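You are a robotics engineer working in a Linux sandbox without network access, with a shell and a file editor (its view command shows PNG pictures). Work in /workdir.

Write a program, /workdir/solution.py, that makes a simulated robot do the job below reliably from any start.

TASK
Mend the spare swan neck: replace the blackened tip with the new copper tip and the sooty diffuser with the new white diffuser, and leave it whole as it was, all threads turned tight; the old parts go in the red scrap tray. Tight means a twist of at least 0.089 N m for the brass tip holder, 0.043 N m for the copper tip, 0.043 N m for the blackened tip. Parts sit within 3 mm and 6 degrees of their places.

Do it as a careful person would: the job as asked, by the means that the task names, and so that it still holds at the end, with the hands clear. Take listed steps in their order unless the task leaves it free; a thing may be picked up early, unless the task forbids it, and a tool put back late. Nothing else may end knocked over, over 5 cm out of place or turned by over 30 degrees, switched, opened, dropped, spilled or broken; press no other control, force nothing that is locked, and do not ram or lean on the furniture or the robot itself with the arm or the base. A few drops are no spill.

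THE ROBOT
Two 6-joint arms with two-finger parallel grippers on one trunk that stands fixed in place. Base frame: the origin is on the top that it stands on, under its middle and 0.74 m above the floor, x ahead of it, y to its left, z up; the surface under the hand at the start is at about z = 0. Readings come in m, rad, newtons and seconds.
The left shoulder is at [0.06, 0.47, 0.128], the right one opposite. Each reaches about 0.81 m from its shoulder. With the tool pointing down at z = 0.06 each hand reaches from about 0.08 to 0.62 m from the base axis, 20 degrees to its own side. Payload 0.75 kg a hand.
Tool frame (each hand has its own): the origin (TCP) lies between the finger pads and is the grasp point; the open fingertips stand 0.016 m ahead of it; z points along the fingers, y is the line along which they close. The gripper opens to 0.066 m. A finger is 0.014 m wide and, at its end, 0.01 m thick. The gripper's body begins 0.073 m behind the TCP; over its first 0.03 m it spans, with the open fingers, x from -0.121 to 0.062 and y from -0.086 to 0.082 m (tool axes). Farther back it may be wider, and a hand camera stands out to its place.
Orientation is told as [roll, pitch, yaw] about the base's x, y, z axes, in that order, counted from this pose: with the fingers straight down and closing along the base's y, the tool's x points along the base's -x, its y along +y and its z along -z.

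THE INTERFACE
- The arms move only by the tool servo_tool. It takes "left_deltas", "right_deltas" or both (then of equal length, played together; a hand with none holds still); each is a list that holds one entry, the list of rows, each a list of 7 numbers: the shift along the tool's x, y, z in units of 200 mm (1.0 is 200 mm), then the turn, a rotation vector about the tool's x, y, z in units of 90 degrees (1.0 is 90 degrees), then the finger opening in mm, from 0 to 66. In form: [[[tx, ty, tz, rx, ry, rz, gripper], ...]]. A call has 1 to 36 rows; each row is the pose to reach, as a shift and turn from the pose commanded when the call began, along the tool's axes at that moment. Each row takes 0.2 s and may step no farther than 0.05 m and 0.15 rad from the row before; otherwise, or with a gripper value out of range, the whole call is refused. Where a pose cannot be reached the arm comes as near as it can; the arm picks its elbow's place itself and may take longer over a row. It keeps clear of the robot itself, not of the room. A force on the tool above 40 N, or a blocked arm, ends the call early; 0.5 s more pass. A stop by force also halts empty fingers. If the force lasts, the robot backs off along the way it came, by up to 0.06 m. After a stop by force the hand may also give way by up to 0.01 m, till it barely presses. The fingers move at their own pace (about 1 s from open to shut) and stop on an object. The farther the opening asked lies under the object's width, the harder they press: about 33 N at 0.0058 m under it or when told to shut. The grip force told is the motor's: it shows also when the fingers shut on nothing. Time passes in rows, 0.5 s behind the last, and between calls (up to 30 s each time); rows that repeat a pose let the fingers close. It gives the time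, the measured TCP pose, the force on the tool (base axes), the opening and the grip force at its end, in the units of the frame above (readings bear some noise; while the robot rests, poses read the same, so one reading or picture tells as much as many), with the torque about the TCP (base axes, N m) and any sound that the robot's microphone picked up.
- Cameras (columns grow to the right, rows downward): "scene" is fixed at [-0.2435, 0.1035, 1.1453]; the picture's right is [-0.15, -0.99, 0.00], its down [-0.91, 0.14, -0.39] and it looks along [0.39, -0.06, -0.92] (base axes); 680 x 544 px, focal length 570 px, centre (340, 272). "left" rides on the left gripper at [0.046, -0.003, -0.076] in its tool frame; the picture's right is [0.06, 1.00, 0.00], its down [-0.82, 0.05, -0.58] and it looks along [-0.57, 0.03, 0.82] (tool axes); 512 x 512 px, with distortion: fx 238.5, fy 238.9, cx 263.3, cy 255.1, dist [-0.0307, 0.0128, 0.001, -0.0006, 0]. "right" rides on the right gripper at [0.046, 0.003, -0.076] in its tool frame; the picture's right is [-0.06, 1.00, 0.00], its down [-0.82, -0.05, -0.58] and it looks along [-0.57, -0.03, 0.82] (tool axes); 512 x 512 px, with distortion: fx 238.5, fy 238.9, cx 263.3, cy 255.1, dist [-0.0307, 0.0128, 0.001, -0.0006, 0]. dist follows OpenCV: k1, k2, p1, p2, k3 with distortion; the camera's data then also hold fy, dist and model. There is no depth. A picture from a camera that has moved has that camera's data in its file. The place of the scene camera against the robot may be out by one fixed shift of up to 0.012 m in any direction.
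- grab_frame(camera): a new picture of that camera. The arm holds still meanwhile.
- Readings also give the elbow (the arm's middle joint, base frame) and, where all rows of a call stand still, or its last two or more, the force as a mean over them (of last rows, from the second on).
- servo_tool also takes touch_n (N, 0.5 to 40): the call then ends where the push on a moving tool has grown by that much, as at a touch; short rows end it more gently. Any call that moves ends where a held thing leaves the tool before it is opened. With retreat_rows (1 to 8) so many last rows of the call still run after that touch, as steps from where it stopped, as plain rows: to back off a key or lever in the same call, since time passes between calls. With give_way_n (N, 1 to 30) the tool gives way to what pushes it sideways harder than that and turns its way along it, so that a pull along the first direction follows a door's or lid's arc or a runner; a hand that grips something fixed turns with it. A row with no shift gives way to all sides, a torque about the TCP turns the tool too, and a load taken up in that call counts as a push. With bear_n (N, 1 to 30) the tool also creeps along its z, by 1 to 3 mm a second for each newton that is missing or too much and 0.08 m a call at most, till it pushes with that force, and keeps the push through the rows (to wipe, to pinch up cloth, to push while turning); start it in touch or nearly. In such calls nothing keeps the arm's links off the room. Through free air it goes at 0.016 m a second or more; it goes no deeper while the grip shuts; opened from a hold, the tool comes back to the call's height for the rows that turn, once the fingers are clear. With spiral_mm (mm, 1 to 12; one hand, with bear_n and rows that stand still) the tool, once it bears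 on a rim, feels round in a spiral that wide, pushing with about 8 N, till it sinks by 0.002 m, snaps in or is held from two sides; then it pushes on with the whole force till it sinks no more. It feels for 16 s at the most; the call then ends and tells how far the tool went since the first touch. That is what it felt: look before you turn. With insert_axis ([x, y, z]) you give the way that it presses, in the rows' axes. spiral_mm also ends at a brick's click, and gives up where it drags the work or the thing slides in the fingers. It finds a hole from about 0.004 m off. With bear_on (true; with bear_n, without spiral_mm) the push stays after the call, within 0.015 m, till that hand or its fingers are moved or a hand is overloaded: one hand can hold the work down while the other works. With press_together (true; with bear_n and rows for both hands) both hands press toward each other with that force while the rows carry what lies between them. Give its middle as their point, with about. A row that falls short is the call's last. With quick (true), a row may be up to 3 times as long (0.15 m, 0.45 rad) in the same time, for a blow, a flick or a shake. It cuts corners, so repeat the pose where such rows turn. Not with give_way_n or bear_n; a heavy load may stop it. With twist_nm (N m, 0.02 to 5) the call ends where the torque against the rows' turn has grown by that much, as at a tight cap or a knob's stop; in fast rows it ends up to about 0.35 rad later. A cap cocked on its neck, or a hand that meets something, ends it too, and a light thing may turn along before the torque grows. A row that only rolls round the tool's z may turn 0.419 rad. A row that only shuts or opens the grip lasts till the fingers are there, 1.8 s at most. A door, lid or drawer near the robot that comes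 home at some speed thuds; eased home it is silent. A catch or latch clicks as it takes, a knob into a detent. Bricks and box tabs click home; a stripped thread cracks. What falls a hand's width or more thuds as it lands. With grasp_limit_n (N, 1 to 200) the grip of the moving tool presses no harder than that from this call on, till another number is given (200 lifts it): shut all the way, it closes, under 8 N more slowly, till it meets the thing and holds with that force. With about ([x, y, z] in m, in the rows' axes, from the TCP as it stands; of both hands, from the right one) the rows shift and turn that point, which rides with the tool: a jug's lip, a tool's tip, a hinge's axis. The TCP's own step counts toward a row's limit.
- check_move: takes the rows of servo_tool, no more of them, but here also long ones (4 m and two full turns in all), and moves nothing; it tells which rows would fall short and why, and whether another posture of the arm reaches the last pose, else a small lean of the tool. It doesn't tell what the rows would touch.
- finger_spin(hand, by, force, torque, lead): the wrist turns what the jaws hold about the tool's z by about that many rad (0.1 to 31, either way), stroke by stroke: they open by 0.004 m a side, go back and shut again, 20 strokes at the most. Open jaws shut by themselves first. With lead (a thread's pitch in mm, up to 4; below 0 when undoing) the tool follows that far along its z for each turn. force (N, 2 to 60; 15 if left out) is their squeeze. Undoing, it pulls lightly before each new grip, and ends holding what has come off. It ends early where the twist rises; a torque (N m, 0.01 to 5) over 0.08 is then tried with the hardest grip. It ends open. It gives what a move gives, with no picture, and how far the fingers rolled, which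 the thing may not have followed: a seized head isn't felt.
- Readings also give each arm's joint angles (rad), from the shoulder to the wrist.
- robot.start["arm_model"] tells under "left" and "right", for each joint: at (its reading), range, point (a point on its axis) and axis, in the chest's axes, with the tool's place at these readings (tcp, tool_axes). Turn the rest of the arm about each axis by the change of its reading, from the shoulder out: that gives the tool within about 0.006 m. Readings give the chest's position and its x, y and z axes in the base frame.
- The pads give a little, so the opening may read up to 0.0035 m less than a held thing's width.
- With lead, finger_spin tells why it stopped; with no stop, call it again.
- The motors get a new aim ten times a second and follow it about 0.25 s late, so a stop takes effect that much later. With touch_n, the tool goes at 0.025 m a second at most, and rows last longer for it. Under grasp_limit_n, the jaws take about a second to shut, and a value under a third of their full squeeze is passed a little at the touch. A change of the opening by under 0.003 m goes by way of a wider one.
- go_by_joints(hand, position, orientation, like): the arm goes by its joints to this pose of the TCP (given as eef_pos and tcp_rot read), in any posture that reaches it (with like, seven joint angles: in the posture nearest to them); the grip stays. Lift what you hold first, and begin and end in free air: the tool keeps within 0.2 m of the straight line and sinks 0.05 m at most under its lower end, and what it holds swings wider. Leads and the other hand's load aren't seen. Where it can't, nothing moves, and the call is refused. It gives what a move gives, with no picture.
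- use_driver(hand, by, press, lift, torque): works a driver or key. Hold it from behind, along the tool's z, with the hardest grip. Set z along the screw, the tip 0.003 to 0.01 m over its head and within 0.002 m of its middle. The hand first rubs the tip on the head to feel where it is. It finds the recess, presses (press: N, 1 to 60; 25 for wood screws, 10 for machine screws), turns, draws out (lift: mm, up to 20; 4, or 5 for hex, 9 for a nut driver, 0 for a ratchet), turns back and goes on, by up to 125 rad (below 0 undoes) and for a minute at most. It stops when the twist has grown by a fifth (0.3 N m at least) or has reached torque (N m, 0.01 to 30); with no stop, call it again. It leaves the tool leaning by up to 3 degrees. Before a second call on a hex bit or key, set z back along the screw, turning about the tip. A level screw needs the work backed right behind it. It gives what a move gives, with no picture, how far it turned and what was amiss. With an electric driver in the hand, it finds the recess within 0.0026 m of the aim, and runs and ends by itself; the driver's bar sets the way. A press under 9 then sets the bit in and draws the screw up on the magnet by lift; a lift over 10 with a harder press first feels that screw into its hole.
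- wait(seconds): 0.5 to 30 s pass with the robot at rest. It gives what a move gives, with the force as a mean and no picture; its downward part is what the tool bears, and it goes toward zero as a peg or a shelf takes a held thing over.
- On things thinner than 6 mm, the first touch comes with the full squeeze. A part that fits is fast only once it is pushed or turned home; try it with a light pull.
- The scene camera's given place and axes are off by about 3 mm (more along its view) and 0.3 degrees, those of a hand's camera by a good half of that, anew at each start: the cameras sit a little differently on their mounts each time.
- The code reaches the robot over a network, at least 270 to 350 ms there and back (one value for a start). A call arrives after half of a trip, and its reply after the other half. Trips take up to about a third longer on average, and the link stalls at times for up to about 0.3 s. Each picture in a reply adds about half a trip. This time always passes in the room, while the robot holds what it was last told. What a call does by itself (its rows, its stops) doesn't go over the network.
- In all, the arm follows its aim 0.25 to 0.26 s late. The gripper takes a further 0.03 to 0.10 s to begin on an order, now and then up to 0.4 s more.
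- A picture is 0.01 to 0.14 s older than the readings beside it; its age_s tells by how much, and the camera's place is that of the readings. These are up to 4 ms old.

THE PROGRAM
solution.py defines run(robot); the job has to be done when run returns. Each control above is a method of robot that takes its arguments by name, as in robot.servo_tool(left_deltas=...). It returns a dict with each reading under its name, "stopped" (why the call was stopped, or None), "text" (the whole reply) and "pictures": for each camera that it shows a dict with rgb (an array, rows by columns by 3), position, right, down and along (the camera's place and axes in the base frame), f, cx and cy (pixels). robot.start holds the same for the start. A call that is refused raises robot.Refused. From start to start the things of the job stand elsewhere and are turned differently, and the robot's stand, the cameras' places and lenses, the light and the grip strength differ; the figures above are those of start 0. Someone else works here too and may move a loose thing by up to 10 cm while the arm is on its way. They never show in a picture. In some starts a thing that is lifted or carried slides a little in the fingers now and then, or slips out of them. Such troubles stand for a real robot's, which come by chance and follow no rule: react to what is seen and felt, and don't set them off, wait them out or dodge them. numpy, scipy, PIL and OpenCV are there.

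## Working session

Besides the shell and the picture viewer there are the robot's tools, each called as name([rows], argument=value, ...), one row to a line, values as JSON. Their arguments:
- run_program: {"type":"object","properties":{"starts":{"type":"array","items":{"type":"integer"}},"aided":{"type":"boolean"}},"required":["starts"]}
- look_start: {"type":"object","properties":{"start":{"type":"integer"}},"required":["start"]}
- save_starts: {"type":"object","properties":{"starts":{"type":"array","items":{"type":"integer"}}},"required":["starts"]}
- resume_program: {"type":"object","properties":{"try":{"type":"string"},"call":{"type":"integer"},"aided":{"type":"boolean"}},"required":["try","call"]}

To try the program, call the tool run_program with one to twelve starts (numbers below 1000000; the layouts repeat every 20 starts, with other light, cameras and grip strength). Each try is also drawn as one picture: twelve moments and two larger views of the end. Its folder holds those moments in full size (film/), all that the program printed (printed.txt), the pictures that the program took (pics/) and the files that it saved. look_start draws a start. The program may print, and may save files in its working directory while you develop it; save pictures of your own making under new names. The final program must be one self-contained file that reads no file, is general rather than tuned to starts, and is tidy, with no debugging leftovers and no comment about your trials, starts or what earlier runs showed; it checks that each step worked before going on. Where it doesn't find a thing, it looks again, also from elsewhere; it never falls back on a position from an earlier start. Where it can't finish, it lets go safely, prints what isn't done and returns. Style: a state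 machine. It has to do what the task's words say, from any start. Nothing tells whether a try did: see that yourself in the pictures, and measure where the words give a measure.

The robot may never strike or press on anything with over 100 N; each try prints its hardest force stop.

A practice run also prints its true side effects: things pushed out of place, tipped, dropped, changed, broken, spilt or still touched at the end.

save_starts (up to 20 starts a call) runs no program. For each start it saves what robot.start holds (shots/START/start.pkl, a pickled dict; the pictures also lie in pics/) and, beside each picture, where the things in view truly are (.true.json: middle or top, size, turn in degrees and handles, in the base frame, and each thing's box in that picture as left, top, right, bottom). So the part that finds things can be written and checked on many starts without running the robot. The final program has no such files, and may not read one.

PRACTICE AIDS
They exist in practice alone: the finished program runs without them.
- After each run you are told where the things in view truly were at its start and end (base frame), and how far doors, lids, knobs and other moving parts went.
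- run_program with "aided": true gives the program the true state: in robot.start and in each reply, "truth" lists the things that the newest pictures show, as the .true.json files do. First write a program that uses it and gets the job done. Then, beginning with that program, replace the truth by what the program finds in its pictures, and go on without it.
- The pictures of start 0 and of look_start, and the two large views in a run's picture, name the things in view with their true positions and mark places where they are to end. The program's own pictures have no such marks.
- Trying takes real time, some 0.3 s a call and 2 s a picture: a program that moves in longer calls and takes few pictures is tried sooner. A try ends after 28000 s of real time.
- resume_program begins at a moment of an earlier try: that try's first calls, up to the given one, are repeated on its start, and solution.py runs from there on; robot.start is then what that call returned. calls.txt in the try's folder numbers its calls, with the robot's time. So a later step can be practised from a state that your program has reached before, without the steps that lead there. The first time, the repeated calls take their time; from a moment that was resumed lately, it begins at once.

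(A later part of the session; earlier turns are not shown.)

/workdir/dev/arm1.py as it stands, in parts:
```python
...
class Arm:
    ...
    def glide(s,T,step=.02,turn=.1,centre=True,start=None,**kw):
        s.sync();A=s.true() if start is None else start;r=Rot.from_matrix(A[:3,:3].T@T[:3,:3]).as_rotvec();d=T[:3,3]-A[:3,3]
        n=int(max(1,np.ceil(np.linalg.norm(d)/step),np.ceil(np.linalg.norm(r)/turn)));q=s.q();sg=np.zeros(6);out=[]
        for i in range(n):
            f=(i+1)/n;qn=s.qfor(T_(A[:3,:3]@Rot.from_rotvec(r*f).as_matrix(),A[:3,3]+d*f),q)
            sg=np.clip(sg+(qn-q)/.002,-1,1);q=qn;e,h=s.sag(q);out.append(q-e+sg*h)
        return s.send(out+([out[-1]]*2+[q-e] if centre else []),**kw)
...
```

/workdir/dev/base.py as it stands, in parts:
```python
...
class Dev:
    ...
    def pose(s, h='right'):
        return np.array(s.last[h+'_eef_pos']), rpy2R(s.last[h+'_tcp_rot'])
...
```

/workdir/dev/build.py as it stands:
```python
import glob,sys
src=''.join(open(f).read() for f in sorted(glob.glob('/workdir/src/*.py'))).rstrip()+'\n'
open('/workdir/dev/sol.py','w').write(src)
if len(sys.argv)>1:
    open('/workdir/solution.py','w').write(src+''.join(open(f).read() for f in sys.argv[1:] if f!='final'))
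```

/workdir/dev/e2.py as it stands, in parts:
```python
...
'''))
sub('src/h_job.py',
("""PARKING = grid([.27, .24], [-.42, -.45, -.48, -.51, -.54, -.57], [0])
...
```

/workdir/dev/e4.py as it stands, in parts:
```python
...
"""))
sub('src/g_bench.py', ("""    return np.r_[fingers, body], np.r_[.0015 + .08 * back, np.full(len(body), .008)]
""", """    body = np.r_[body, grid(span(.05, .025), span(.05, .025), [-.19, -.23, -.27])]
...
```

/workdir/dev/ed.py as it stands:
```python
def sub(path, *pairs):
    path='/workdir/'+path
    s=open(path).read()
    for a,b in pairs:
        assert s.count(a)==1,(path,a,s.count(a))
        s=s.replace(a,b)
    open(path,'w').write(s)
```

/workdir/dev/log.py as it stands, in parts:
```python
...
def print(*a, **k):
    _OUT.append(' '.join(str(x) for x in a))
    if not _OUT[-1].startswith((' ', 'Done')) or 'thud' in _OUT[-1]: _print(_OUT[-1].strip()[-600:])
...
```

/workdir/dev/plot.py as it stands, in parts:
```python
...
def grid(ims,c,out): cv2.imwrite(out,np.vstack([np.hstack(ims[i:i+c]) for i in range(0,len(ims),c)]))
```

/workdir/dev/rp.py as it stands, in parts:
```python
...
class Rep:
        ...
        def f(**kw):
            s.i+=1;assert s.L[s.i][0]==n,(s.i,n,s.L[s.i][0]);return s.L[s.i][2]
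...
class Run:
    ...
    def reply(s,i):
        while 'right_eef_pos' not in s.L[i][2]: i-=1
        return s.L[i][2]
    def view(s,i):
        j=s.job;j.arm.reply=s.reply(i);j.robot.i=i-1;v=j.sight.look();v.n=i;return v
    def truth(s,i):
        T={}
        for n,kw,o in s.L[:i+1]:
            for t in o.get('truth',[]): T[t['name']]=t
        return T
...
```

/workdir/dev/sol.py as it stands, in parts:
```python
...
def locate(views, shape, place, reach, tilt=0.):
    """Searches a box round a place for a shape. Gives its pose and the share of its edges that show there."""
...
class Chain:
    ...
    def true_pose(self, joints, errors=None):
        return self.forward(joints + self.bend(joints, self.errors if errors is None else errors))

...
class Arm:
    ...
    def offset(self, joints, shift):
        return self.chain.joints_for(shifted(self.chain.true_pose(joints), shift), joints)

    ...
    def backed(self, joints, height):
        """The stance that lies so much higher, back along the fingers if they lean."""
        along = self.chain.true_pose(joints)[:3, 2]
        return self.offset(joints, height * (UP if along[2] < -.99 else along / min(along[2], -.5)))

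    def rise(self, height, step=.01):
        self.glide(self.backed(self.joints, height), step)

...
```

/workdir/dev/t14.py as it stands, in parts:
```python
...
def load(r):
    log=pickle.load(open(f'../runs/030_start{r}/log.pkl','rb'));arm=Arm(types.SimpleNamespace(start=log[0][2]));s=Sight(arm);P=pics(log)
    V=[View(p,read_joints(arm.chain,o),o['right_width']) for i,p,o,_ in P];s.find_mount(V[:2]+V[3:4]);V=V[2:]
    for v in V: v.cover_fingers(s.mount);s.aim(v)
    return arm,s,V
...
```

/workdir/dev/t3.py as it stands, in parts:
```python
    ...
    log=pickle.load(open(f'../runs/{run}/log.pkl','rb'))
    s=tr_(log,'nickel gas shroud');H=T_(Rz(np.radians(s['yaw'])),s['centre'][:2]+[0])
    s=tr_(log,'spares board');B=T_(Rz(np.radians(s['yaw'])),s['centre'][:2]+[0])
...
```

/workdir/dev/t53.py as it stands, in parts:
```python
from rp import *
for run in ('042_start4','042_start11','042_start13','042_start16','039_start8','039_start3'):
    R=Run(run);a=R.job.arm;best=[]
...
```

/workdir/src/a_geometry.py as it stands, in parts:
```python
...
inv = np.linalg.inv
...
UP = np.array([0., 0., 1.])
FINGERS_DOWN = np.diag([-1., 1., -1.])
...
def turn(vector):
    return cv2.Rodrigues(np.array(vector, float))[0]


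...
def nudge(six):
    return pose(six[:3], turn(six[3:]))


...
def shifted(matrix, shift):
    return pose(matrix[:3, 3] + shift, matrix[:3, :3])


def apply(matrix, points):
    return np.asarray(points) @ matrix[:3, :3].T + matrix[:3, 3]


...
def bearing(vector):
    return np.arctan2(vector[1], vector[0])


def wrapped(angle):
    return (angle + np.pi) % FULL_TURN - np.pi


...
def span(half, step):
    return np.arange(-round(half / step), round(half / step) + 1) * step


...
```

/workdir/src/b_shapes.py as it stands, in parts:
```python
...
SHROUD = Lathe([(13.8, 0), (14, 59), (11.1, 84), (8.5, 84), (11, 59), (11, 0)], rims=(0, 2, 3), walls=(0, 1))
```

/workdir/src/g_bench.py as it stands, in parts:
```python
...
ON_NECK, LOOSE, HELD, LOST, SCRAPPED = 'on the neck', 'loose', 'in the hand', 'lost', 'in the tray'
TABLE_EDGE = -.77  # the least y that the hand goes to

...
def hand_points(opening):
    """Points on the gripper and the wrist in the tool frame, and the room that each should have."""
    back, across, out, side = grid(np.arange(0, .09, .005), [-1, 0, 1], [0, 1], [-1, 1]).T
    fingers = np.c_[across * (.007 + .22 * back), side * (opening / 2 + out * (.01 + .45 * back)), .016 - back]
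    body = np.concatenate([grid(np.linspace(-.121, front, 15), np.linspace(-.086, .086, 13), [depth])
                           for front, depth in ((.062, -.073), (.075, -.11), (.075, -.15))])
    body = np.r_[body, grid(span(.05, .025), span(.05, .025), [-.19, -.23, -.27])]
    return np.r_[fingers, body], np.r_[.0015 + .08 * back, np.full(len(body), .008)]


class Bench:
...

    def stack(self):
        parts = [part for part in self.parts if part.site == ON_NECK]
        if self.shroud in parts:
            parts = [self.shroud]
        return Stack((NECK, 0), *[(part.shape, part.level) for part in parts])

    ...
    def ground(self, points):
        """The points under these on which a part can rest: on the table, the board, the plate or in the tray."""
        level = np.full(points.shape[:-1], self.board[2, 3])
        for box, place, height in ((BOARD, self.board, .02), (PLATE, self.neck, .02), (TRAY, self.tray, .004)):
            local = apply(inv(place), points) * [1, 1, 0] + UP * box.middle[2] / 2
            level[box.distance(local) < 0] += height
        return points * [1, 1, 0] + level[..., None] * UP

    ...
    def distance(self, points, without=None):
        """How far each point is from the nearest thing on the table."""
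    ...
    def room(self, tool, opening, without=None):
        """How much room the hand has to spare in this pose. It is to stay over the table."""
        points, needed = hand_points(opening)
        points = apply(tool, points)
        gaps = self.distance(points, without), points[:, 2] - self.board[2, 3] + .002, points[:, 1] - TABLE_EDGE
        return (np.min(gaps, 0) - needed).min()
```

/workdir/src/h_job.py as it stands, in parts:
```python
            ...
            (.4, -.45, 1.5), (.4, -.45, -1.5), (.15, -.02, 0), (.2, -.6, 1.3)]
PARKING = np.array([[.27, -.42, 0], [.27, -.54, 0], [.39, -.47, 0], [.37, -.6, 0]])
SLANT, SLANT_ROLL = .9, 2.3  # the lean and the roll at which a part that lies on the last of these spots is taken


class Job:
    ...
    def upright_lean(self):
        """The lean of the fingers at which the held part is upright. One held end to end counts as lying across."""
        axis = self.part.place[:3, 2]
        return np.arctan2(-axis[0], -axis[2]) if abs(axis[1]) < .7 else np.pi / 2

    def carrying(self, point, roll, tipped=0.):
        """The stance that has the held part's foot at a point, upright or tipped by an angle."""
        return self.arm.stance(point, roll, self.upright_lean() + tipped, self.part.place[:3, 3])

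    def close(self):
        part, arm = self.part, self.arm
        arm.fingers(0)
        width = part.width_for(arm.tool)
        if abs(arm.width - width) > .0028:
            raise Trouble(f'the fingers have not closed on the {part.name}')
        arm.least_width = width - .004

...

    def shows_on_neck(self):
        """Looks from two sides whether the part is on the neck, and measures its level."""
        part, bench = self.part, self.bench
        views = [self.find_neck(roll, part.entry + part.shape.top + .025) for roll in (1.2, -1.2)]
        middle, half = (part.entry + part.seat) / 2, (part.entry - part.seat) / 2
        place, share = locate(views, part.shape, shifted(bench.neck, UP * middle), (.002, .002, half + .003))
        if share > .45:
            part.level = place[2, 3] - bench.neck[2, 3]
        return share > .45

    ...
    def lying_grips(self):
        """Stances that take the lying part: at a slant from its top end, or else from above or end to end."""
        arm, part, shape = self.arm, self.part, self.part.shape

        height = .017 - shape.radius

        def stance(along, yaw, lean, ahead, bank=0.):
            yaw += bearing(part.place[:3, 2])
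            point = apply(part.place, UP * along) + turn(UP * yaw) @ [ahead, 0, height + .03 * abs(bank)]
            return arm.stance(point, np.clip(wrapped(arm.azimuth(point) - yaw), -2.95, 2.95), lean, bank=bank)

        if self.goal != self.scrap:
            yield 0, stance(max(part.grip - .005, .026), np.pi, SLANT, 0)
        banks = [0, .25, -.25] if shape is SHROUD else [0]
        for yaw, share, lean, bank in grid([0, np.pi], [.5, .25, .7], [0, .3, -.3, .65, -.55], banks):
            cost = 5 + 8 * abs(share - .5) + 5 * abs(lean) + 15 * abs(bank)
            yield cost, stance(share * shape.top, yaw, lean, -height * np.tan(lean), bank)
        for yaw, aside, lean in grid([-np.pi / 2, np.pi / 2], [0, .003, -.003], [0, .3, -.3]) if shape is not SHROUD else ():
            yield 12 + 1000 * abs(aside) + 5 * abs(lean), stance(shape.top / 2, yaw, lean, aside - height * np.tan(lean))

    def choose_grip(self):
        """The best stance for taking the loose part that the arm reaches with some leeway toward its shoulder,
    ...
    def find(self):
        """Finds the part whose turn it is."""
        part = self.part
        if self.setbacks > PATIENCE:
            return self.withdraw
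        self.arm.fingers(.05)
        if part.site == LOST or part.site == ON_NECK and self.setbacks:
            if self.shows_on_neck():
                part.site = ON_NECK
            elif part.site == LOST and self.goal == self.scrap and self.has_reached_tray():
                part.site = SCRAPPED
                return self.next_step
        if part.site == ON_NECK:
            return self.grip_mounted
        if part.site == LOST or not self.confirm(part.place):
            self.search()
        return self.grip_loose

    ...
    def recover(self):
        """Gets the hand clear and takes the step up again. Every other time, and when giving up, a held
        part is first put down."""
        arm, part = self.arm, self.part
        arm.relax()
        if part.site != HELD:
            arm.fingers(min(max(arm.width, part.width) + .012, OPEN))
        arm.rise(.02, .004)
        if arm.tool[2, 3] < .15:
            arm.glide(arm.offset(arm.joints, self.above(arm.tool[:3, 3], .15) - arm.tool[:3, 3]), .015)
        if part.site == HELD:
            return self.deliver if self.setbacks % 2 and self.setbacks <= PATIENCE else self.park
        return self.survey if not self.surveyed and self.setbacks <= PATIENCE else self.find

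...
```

View /workdir/v/m.png

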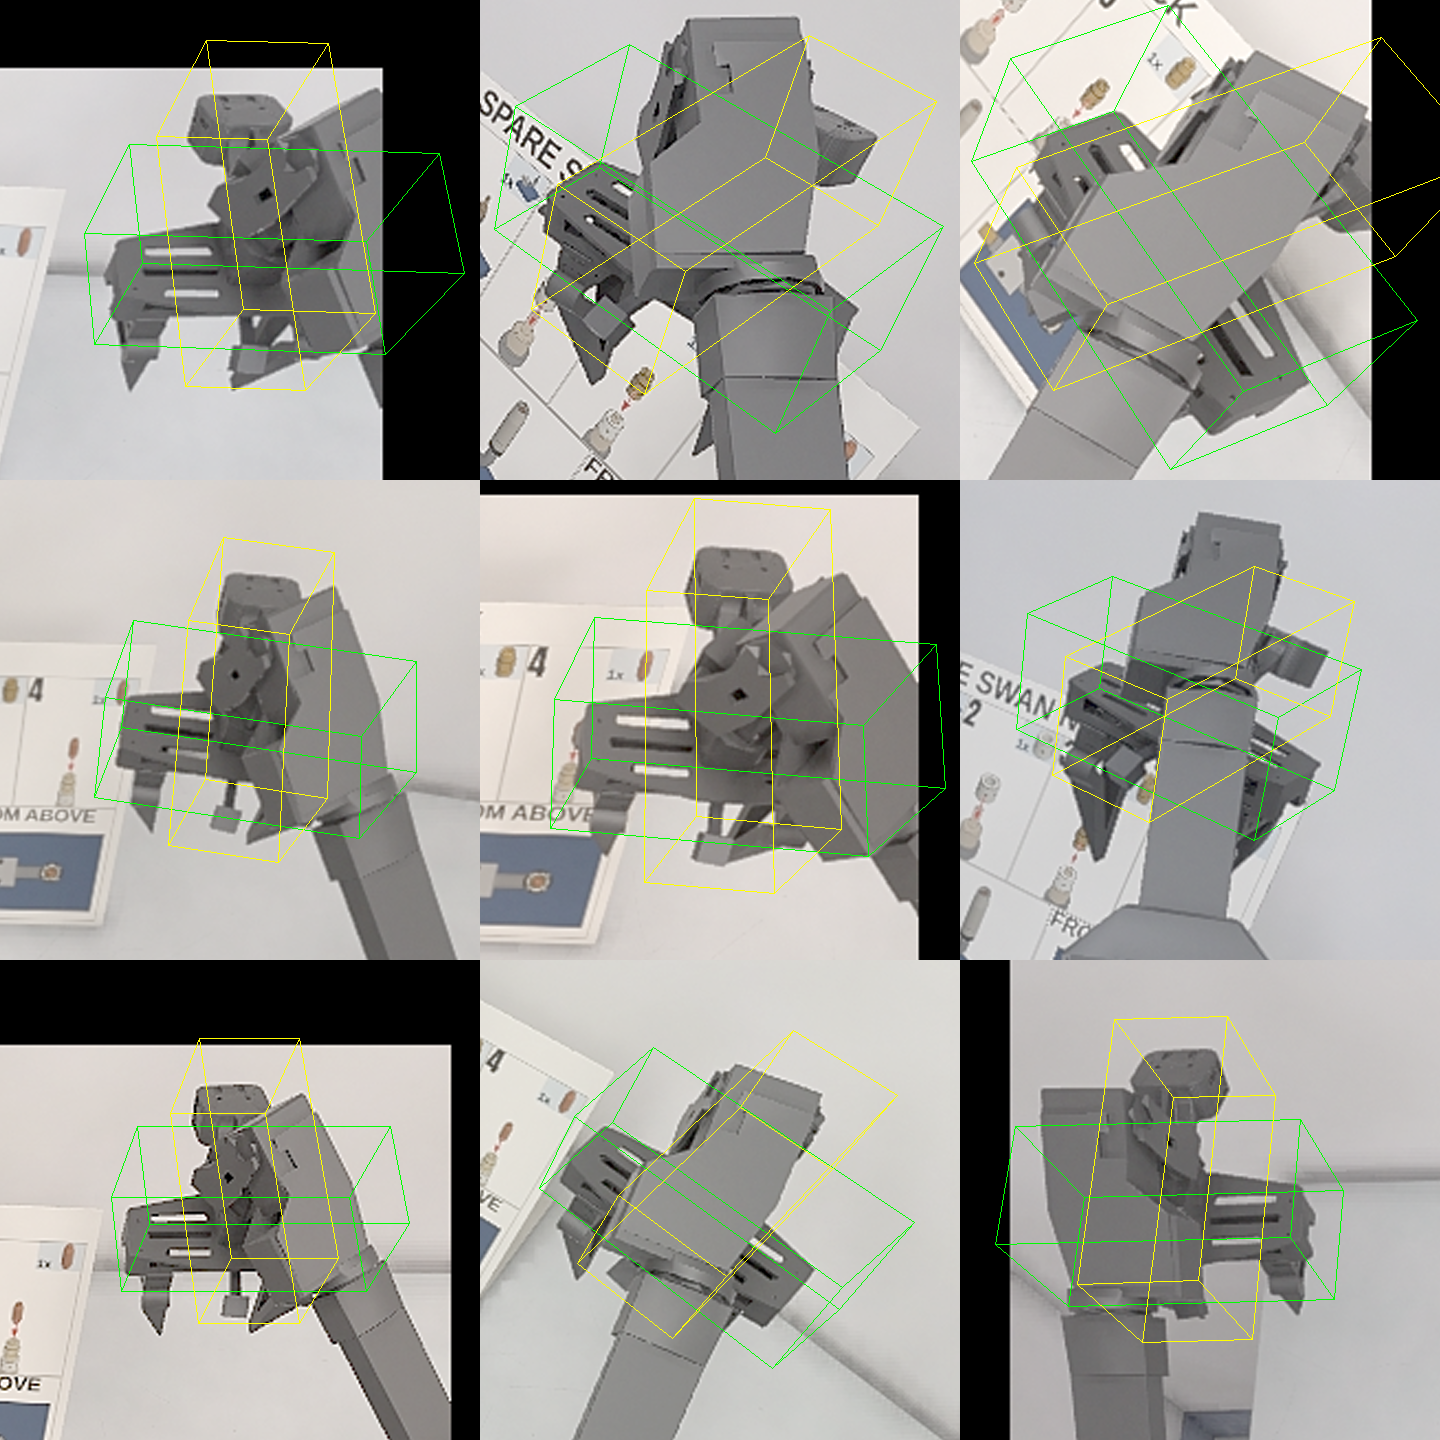

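```bash
cd /workdir/dev; cat > e8.py <<'E'
from ed import sub
sub('src/g_bench.py', ('''    body = np.concatenate([grid(np.linspace(-.121, front, 15), np.linspace(-.086, .086, 13), [depth])
                           for front, depth in ((.062, -.073), (.075, -.11), (.075, -.15))])
    body = np.r_[body, grid(span(.05, .025), span(.05, .025), [-.19, -.23, -.27])]
''','''    rail = grid(np.linspace(-.04, .035, 6), np.linspace(-.086, .086, 13), [-.073, -.092, -.11])
    cameras = grid(np.linspace(-.121, .062, 14), span(.033, .0165), [-.073, -.092, -.11, -.14])
    body = np.r_[rail, cameras, grid(span(.06, .03), span(.06, .03), [-.17, -.2, -.23, -.26])]
'''),
("TABLE_EDGE = -.77  # the least y that the hand goes to","WALL, TABLE_EDGE = .6, -.77  # the most x and the least y that the hand goes to"),
('''        gaps = self.distance(points, without), points[:, 2] - self.board[2, 3] + .002, points[:, 1] - TABLE_EDGE
''','''        x, y, z = points.T
        gaps = self.distance(points, without), z - self.board[2, 3] + .002, WALL - x, y - TABLE_EDGE
'''))
sub('src/h_job.py',
('''PARKING = np.array([[.27, -.42, 0], [.27, -.54, 0], [.39, -.47, 0], [.37, -.6, 0]])
SLANT, SLANT_ROLL = .9, 2.3  # the lean and the roll at which a part that lies on the last of these spots is taken
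''','''PARKING = np.array([[.27, -.42, 0], [.26, -.53, 0], [.22, -.635, 0], [.38, -.42, 0], [.38, -.64, 0]])
SLANT, SLANT_ROLL = .9, 1.4  # the lean and the roll at which a part that lies on the last of these spots is taken
'''),
("if abs(arm.width - width) > .0028:","if not .75 * width < arm.width < width + .0028:"),
("arm.least_width = width - .004","arm.least_width = .55 * arm.width"),
('''        banks = [0, .25, -.25] if shape is SHROUD else [0]
        for yaw, share, lean, bank in grid([0, np.pi], [.5, .25, .7], [0, .3, -.3, .65, -.55], banks):
''','''        shares, banks = ([.5, .3, .7, .1, .88], [0, .25, -.25]) if shape is SHROUD else ([.5, .3, .7], [0])
        for yaw, share, lean, bank in grid([0, np.pi], shares, [0, .3, -.3, .65, -.55], banks):
'''),
('''        """Looks from two sides whether the part is on the neck, and measures its level."""''','''        """Looks from two sides whether the part is on the neck, and measures its pose there. The shroud
        leans where it is not pushed home."""'''),
('''        place, share = locate(views, part.shape, shifted(bench.neck, UP * middle), (.002, .002, half + .003))
        if share > .45:
            part.level = place[2, 3] - bench.neck[2, 3]
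''','''        leans = span(.05 * (part is bench.shroud), .05)
        fits = [locate(views, part.shape, bench.neck @ nudge([0, 0, middle, x, y, 0]), (.002, .002, half + .003),
                       leans.max() / 2) for x, y in grid(leans, leans)]
        place, share = max(fits, key=lambda result: result[1])
        if share > .45:
            part.place, part.level = place, place[2, 3] - bench.neck[2, 3]
'''),
('''            if self.shows_on_neck():
                part.site = ON_NECK
''','''            if not self.bench.seat_is_taken(part) and self.shows_on_neck():
                askew = part is self.bench.shroud and part.level > part.seat + .004
                part.site = LOOSE if askew else ON_NECK
                return self.grip_loose if askew else self.grip_mounted
'''),
("            elif part.site == LOST and self.goal == self.scrap","            if part.site == LOST and self.goal == self.scrap"),
("        arm.rise(.02, .004)\n","        arm.glide(arm.backed(arm.joints, .02) if self.setbacks % 2 else arm.offset(arm.joints, UP * .02), .004)\n"),
)
sub('src/g_bench.py',('''    def stack(self):''','''    def seat_is_taken(self, part):
        return any(other is not part and other.shape is part.shape and other.site == ON_NECK for other in self.parts)

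    def stack(self):'''))
E
python3 e8.py; cd ..; python3 dev/build.py; cd dev; cat > t47.py <<'E'
from rp import *
for run in ('042_start2','042_start11','042_start14'):
  R=Run(run);j=R.job;b=j.bench;a=j.arm;j.surveyed=True;a.reply=R.reply(40);a.reaches=lambda *a:True
  b.new_diffuser.place=b.board@pose([0,0,.02]);b.new_tip.place=pose([.1,-.37,-.002])
  for part in (b.shroud,b.new_tip):
    others=[p for p in (b.shroud,b.holder,b.new_tip,b.new_diffuser) if p is not part]
    for p,s in zip(others[1:]+others[:1] if run[-1]=='2' else others,PARKING): p.site,p.place=LOOSE,pose(s)
    j.part=part;j.goal=j.mount
    for rot in (turn([0,np.pi/2,0]),turn([0,-np.pi/2,0]),turn([np.pi/2,0,0]),turn([-np.pi/2,0,0]))[:2+2*(part is not b.shroud)]:
        part.site=HELD;rot=rot@FINGERS_DOWN;part.place=pose([0,0,.017-part.shape.radius]-rot[:,2]*part.shape.top/2,rot)
        tipped=-np.sign(j.upright_lean())*np.pi/2;roll=wrapped(SLANT_ROLL + bearing(part.place[:3, 2] * [1, -1, 0]));spot=b.ground(PARKING)[-1]+UP*part.shape.radius
        q=j.carrying(spot,roll,tipped);T=a.chain.true_pose(q);P=T@part.place;r0=b.room(T,part.width+.02,part)
        part.site,part.place=LOOSE,P;j.grips=[]
        g,h,o=j.choose_grip();G=a.chain.true_pose(g);H=apply(a.chain.true_pose(a.backed(g,.06)),hand_points(.04)[0])
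        print(run,part.name,'lay',q[5:],'%.0f'%(r0*1e3),P[:3,2],'grip',g,'hover',h,G[:3,2],'%.1f'%(1e3*b.room(G,o,part)),'maxx %.3f'%H[:,0].max())
for run in ('042_start2','042_start14'):
  R=Run(run);j=R.job;b=j.bench;a=j.arm;j.surveyed=True;a.reaches=lambda *a:True;a.reply=R.reply(58)
  snap=pickle.load(open(f'/workdir/runs/{run}/snap.pkl','rb'));st=pickle.loads(snap[55 if run[-1]=='2' else 58])
  for part,(site,place,level) in zip(b.parts,st[0]): part.site,part.place,part.level=site,place,level
  g,h,o=j.choose_grip();G=a.chain.true_pose(g);print(run,g,G[:3,2],inv(b.shroud.place)@G[:,3],b.room(G,o,b.shroud)*1e3)
for run,n in (('042_start6',(44,46)),('042_start7',None),('042_start2',(44,46))):
  R=Run(run);j=R.job
  ns=[f[1] for f in R.F if f[0]=='shows_on_neck'][0];vs=[R.view(n) for n in ns];it=iter(vs);j.find_neck=lambda *a:next(it);t=time.process_time()
  print(run,j.shows_on_neck(),j.part.level*1e3,j.part.place is not None and j.part.place[:3,2],R.truth(ns[1])['nickel gas shroud']['centre'],R.truth(ns[1])['nickel gas shroud']['tilt'],time.process_time()-t)
E
python3 t47.py
```

```text
042_start2 shroud lay [-1.62] 1 [0.31 0.95 0.  ] grip [ 0.06  0.48  1.97 -0.86  1.27  2.47] hover [ 0.17  0.44  1.87 -0.77  1.42  2.42] [-0.24 -0.74 -0.62] 2.1 maxx 0.551
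042_start2 shroud lay [1.52] 1 [0.31 0.95 0.  ] grip [ 0.06  0.48  1.97 -0.86  1.27  2.47] hover [ 0.17  0.44  1.87 -0.77  1.42  2.42] [-0.24 -0.74 -0.62] 2.1 maxx 0.551
042_start2 copper tip lay [-1.7] 1 [0.31 0.95 0.  ] grip [ 0.01  0.46  2.   -0.9   1.23  2.46] hover [ 0.07  0.43  1.96 -0.84  1.31  2.43] [-0.24 -0.74 -0.62] 2.1 maxx 0.544
042_start2 copper tip lay [1.44] 1 [0.31 0.95 0.  ] grip [ 0.01  0.46  2.   -0.9   1.23  2.46] hover [ 0.07  0.43  1.96 -0.84  1.31  2.43] [-0.24 -0.74 -0.62] 2.1 maxx 0.544
042_start2 copper tip lay [-0.13] 1 [0.31 0.95 0.  ] grip [ 0.01  0.46  2.   -0.9   1.23  2.46] hover [ 0.07  0.43  1.96 -0.84  1.31  2.43] [-0.24 -0.74 -0.62] 2.1 maxx 0.544
042_start2 copper tip lay [3.01] 1 [0.31 0.95 0.  ] grip [ 0.01  0.46  2.   -0.9   1.23  2.46] hover [ 0.07  0.43  1.96 -0.84  1.31  2.43] [-0.24 -0.74 -0.62] 2.1 maxx 0.544
042_start11 shroud lay [-1.63] 1 [0.31 0.95 0.  ] grip [ 0.06  0.47  1.97 -0.85  1.24  2.46] hover [ 0.17  0.43  1.87 -0.77  1.39  2.4 ] [-0.25 -0.74 -0.62] 2.1 maxx 0.551
042_start11 shroud lay [1.51] 1 [0.31 0.95 0.  ] grip [ 0.06  0.47  1.97 -0.85  1.24  2.46] hover [ 0.17  0.43  1.87 -0.77  1.39  2.4 ] [-0.25 -0.74 -0.62] 2.1 maxx 0.551
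042_start11 copper tip lay [-1.71] 1 [0.31 0.95 0.  ] grip [ 0.01  0.45  2.   -0.89  1.2   2.45] hover [ 0.07  0.42  1.96 -0.84  1.27  2.42] [-0.25 -0.74 -0.62] 2.1 maxx 0.544
042_start11 copper tip lay [1.43] 1 [0.31 0.95 0.  ] grip [ 0.01  0.45  2.   -0.89  1.2   2.45] hover [ 0.07  0.42  1.96 -0.84  1.27  2.42] [-0.25 -0.74 -0.62] 2.1 maxx 0.544
042_start11 copper tip lay [-0.14] 1 [0.31 0.95 0.  ] grip [ 0.01  0.45  2.   -0.89  1.2   2.45] hover [ 0.07  0.42  1.96 -0.84  1.27  2.42] [-0.25 -0.74 -0.62] 2.1 maxx 0.544
042_start11 copper tip lay [3.] 1 [0.31 0.95 0.  ] grip [ 0.01  0.45  2.   -0.89  1.2   2.45] hover [ 0.07  0.42  1.96 -0.84  1.27  2.42] [-0.25 -0.74 -0.62] 2.1 maxx 0.544
042_start14 shroud lay [-1.63] 1 [0.31 0.95 0.  ] grip [-0.37  0.22  2.04  0.06  0.82 -1.63] hover [-0.37  0.15  2.    0.06  0.94 -1.64] [-0.  0. -1.] 1.5 maxx 0.487
042_start14 shroud lay [1.5] 1 [0.31 0.95 0.  ] grip [-0.37  0.22  2.04  0.06  0.82 -1.63] hover [-0.37  0.15  2.    0.06  0.94 -1.64] [-0.  0. -1.] 1.5 maxx 0.487
042_start14 copper tip lay [-1.71] 1 [0.31 0.95 0.  ] grip [ 0.01  0.45  2.   -0.84  1.19  2.44] hover [ 0.07  0.42  1.96 -0.78  1.26  2.42] [-0.24 -0.74 -0.62] 2.1 maxx 0.544
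042_start14 copper tip lay [1.43] 1 [0.31 0.95 0.  ] grip [ 0.01  0.45  2.   -0.84  1.19  2.44] hover [ 0.07  0.42  1.96 -0.78  1.26  2.42] [-0.24 -0.74 -0.62] 2.1 maxx 0.544
042_start14 copper tip lay [-0.14] 1 [0.31 0.95 0.  ] grip [ 0.01  0.45  2.   -0.84  1.19  2.44] hover [ 0.07  0.42  1.96 -0.78  1.26  2.42] [-0.24 -0.74 -0.62] 2.1 maxx 0.544
042_start14 copper tip lay [3.] 1 [0.31 0.95 0.  ] grip [ 0.01  0.45  2.   -0.84  1.19  2.44] hover [ 0.07  0.42  1.96 -0.78  1.26  2.42] [-0.24 -0.74 -0.62] 2.1 maxx 0.544
042_start2 [1.   0.15 2.21 0.43 0.71 1.66] [-0.17  0.24 -0.96] [-0.   -0.    0.01  1.  ] 0.8035893951214008Traceback (most recent call last):
  File "/workdir/dev/t47.py", line 20, in <module>
    g,h,o=j.choose_grip();G=a.chain.true_pose(g);print(run,g,G[:3,2],inv(b.shroud.place)@G[:,3],b.room(G,o,b.shroud)*1e3)
          ~~~~~~~~~~~~~^^
  File "/workdir/dev/sol.py", line 1261, in choose_grip
    raise Trouble(f'the hand cannot get at the {part.name}')
sol.Trouble: the hand cannot get at the shroud
```

```bash
cd /workdir; ls; ls src dev; wc -l src/*; ls tries 2>/dev/null | tail -30
```

```text
dev
pics
runs
shots
solution.py
src
start0
v
dev:
V3.pkl
arm0.py
arm1.py
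base.py
build.py
c2.py
cal0.pkl
cal1.pkl
cal2.pkl
cal_s2.pkl
calls.py
e1.py
e2.py
e3.py
e4.py
e5.py
e6.py
e7.py
e8.py
ed.py
f1.py
f2.py
f3.py
f4.py
f5.py
f6.py
f7.py
f8.py
f9.py
fing.pkl
fit.py
geo.py
h_job_old.txt
kin.py
layouts.pkl
ld.py
log.py
m1.py
mont.py
plot.py
rp.py
s2.py
sol.py
t1.py
t10.py
t11.py
t12.py
t13.py
t14.py
t15.py
t2.py
t20.py
t21.py
t22.py
t23.py
t24.py
t25.py
t26.py
t27.py
t28.py
t29.py
t3.py
t30.py
t31.py
t32.py
t33.py
t34.py
t35.py
t36.py
t37.py
t38.py
t39.py
t4.py
t40.py
t41.py
t42.py
t43.py
t44.py
t45.py
t46.py
t47.py
t48.py
t49.py
t5.py
t50.py
t51.py
t52.py
t53.py
t54.py
t6.py
t7.py
t8.py
t9.py
vis.py
x1.py
x2.py
x3.py
x4.py

src:
a_geometry.py
b_shapes.py
c_view.py
d_chain.py
e_arm.py
f_sight.py
g_bench.py
h_job.py
   95 src/a_geometry.py
  175 src/b_shapes.py
  262 src/c_view.py
   74 src/d_chain.py
  143 src/e_arm.py
   76 src/f_sight.py
   98 src/g_bench.py
  599 src/h_job.py
 1522 total
```

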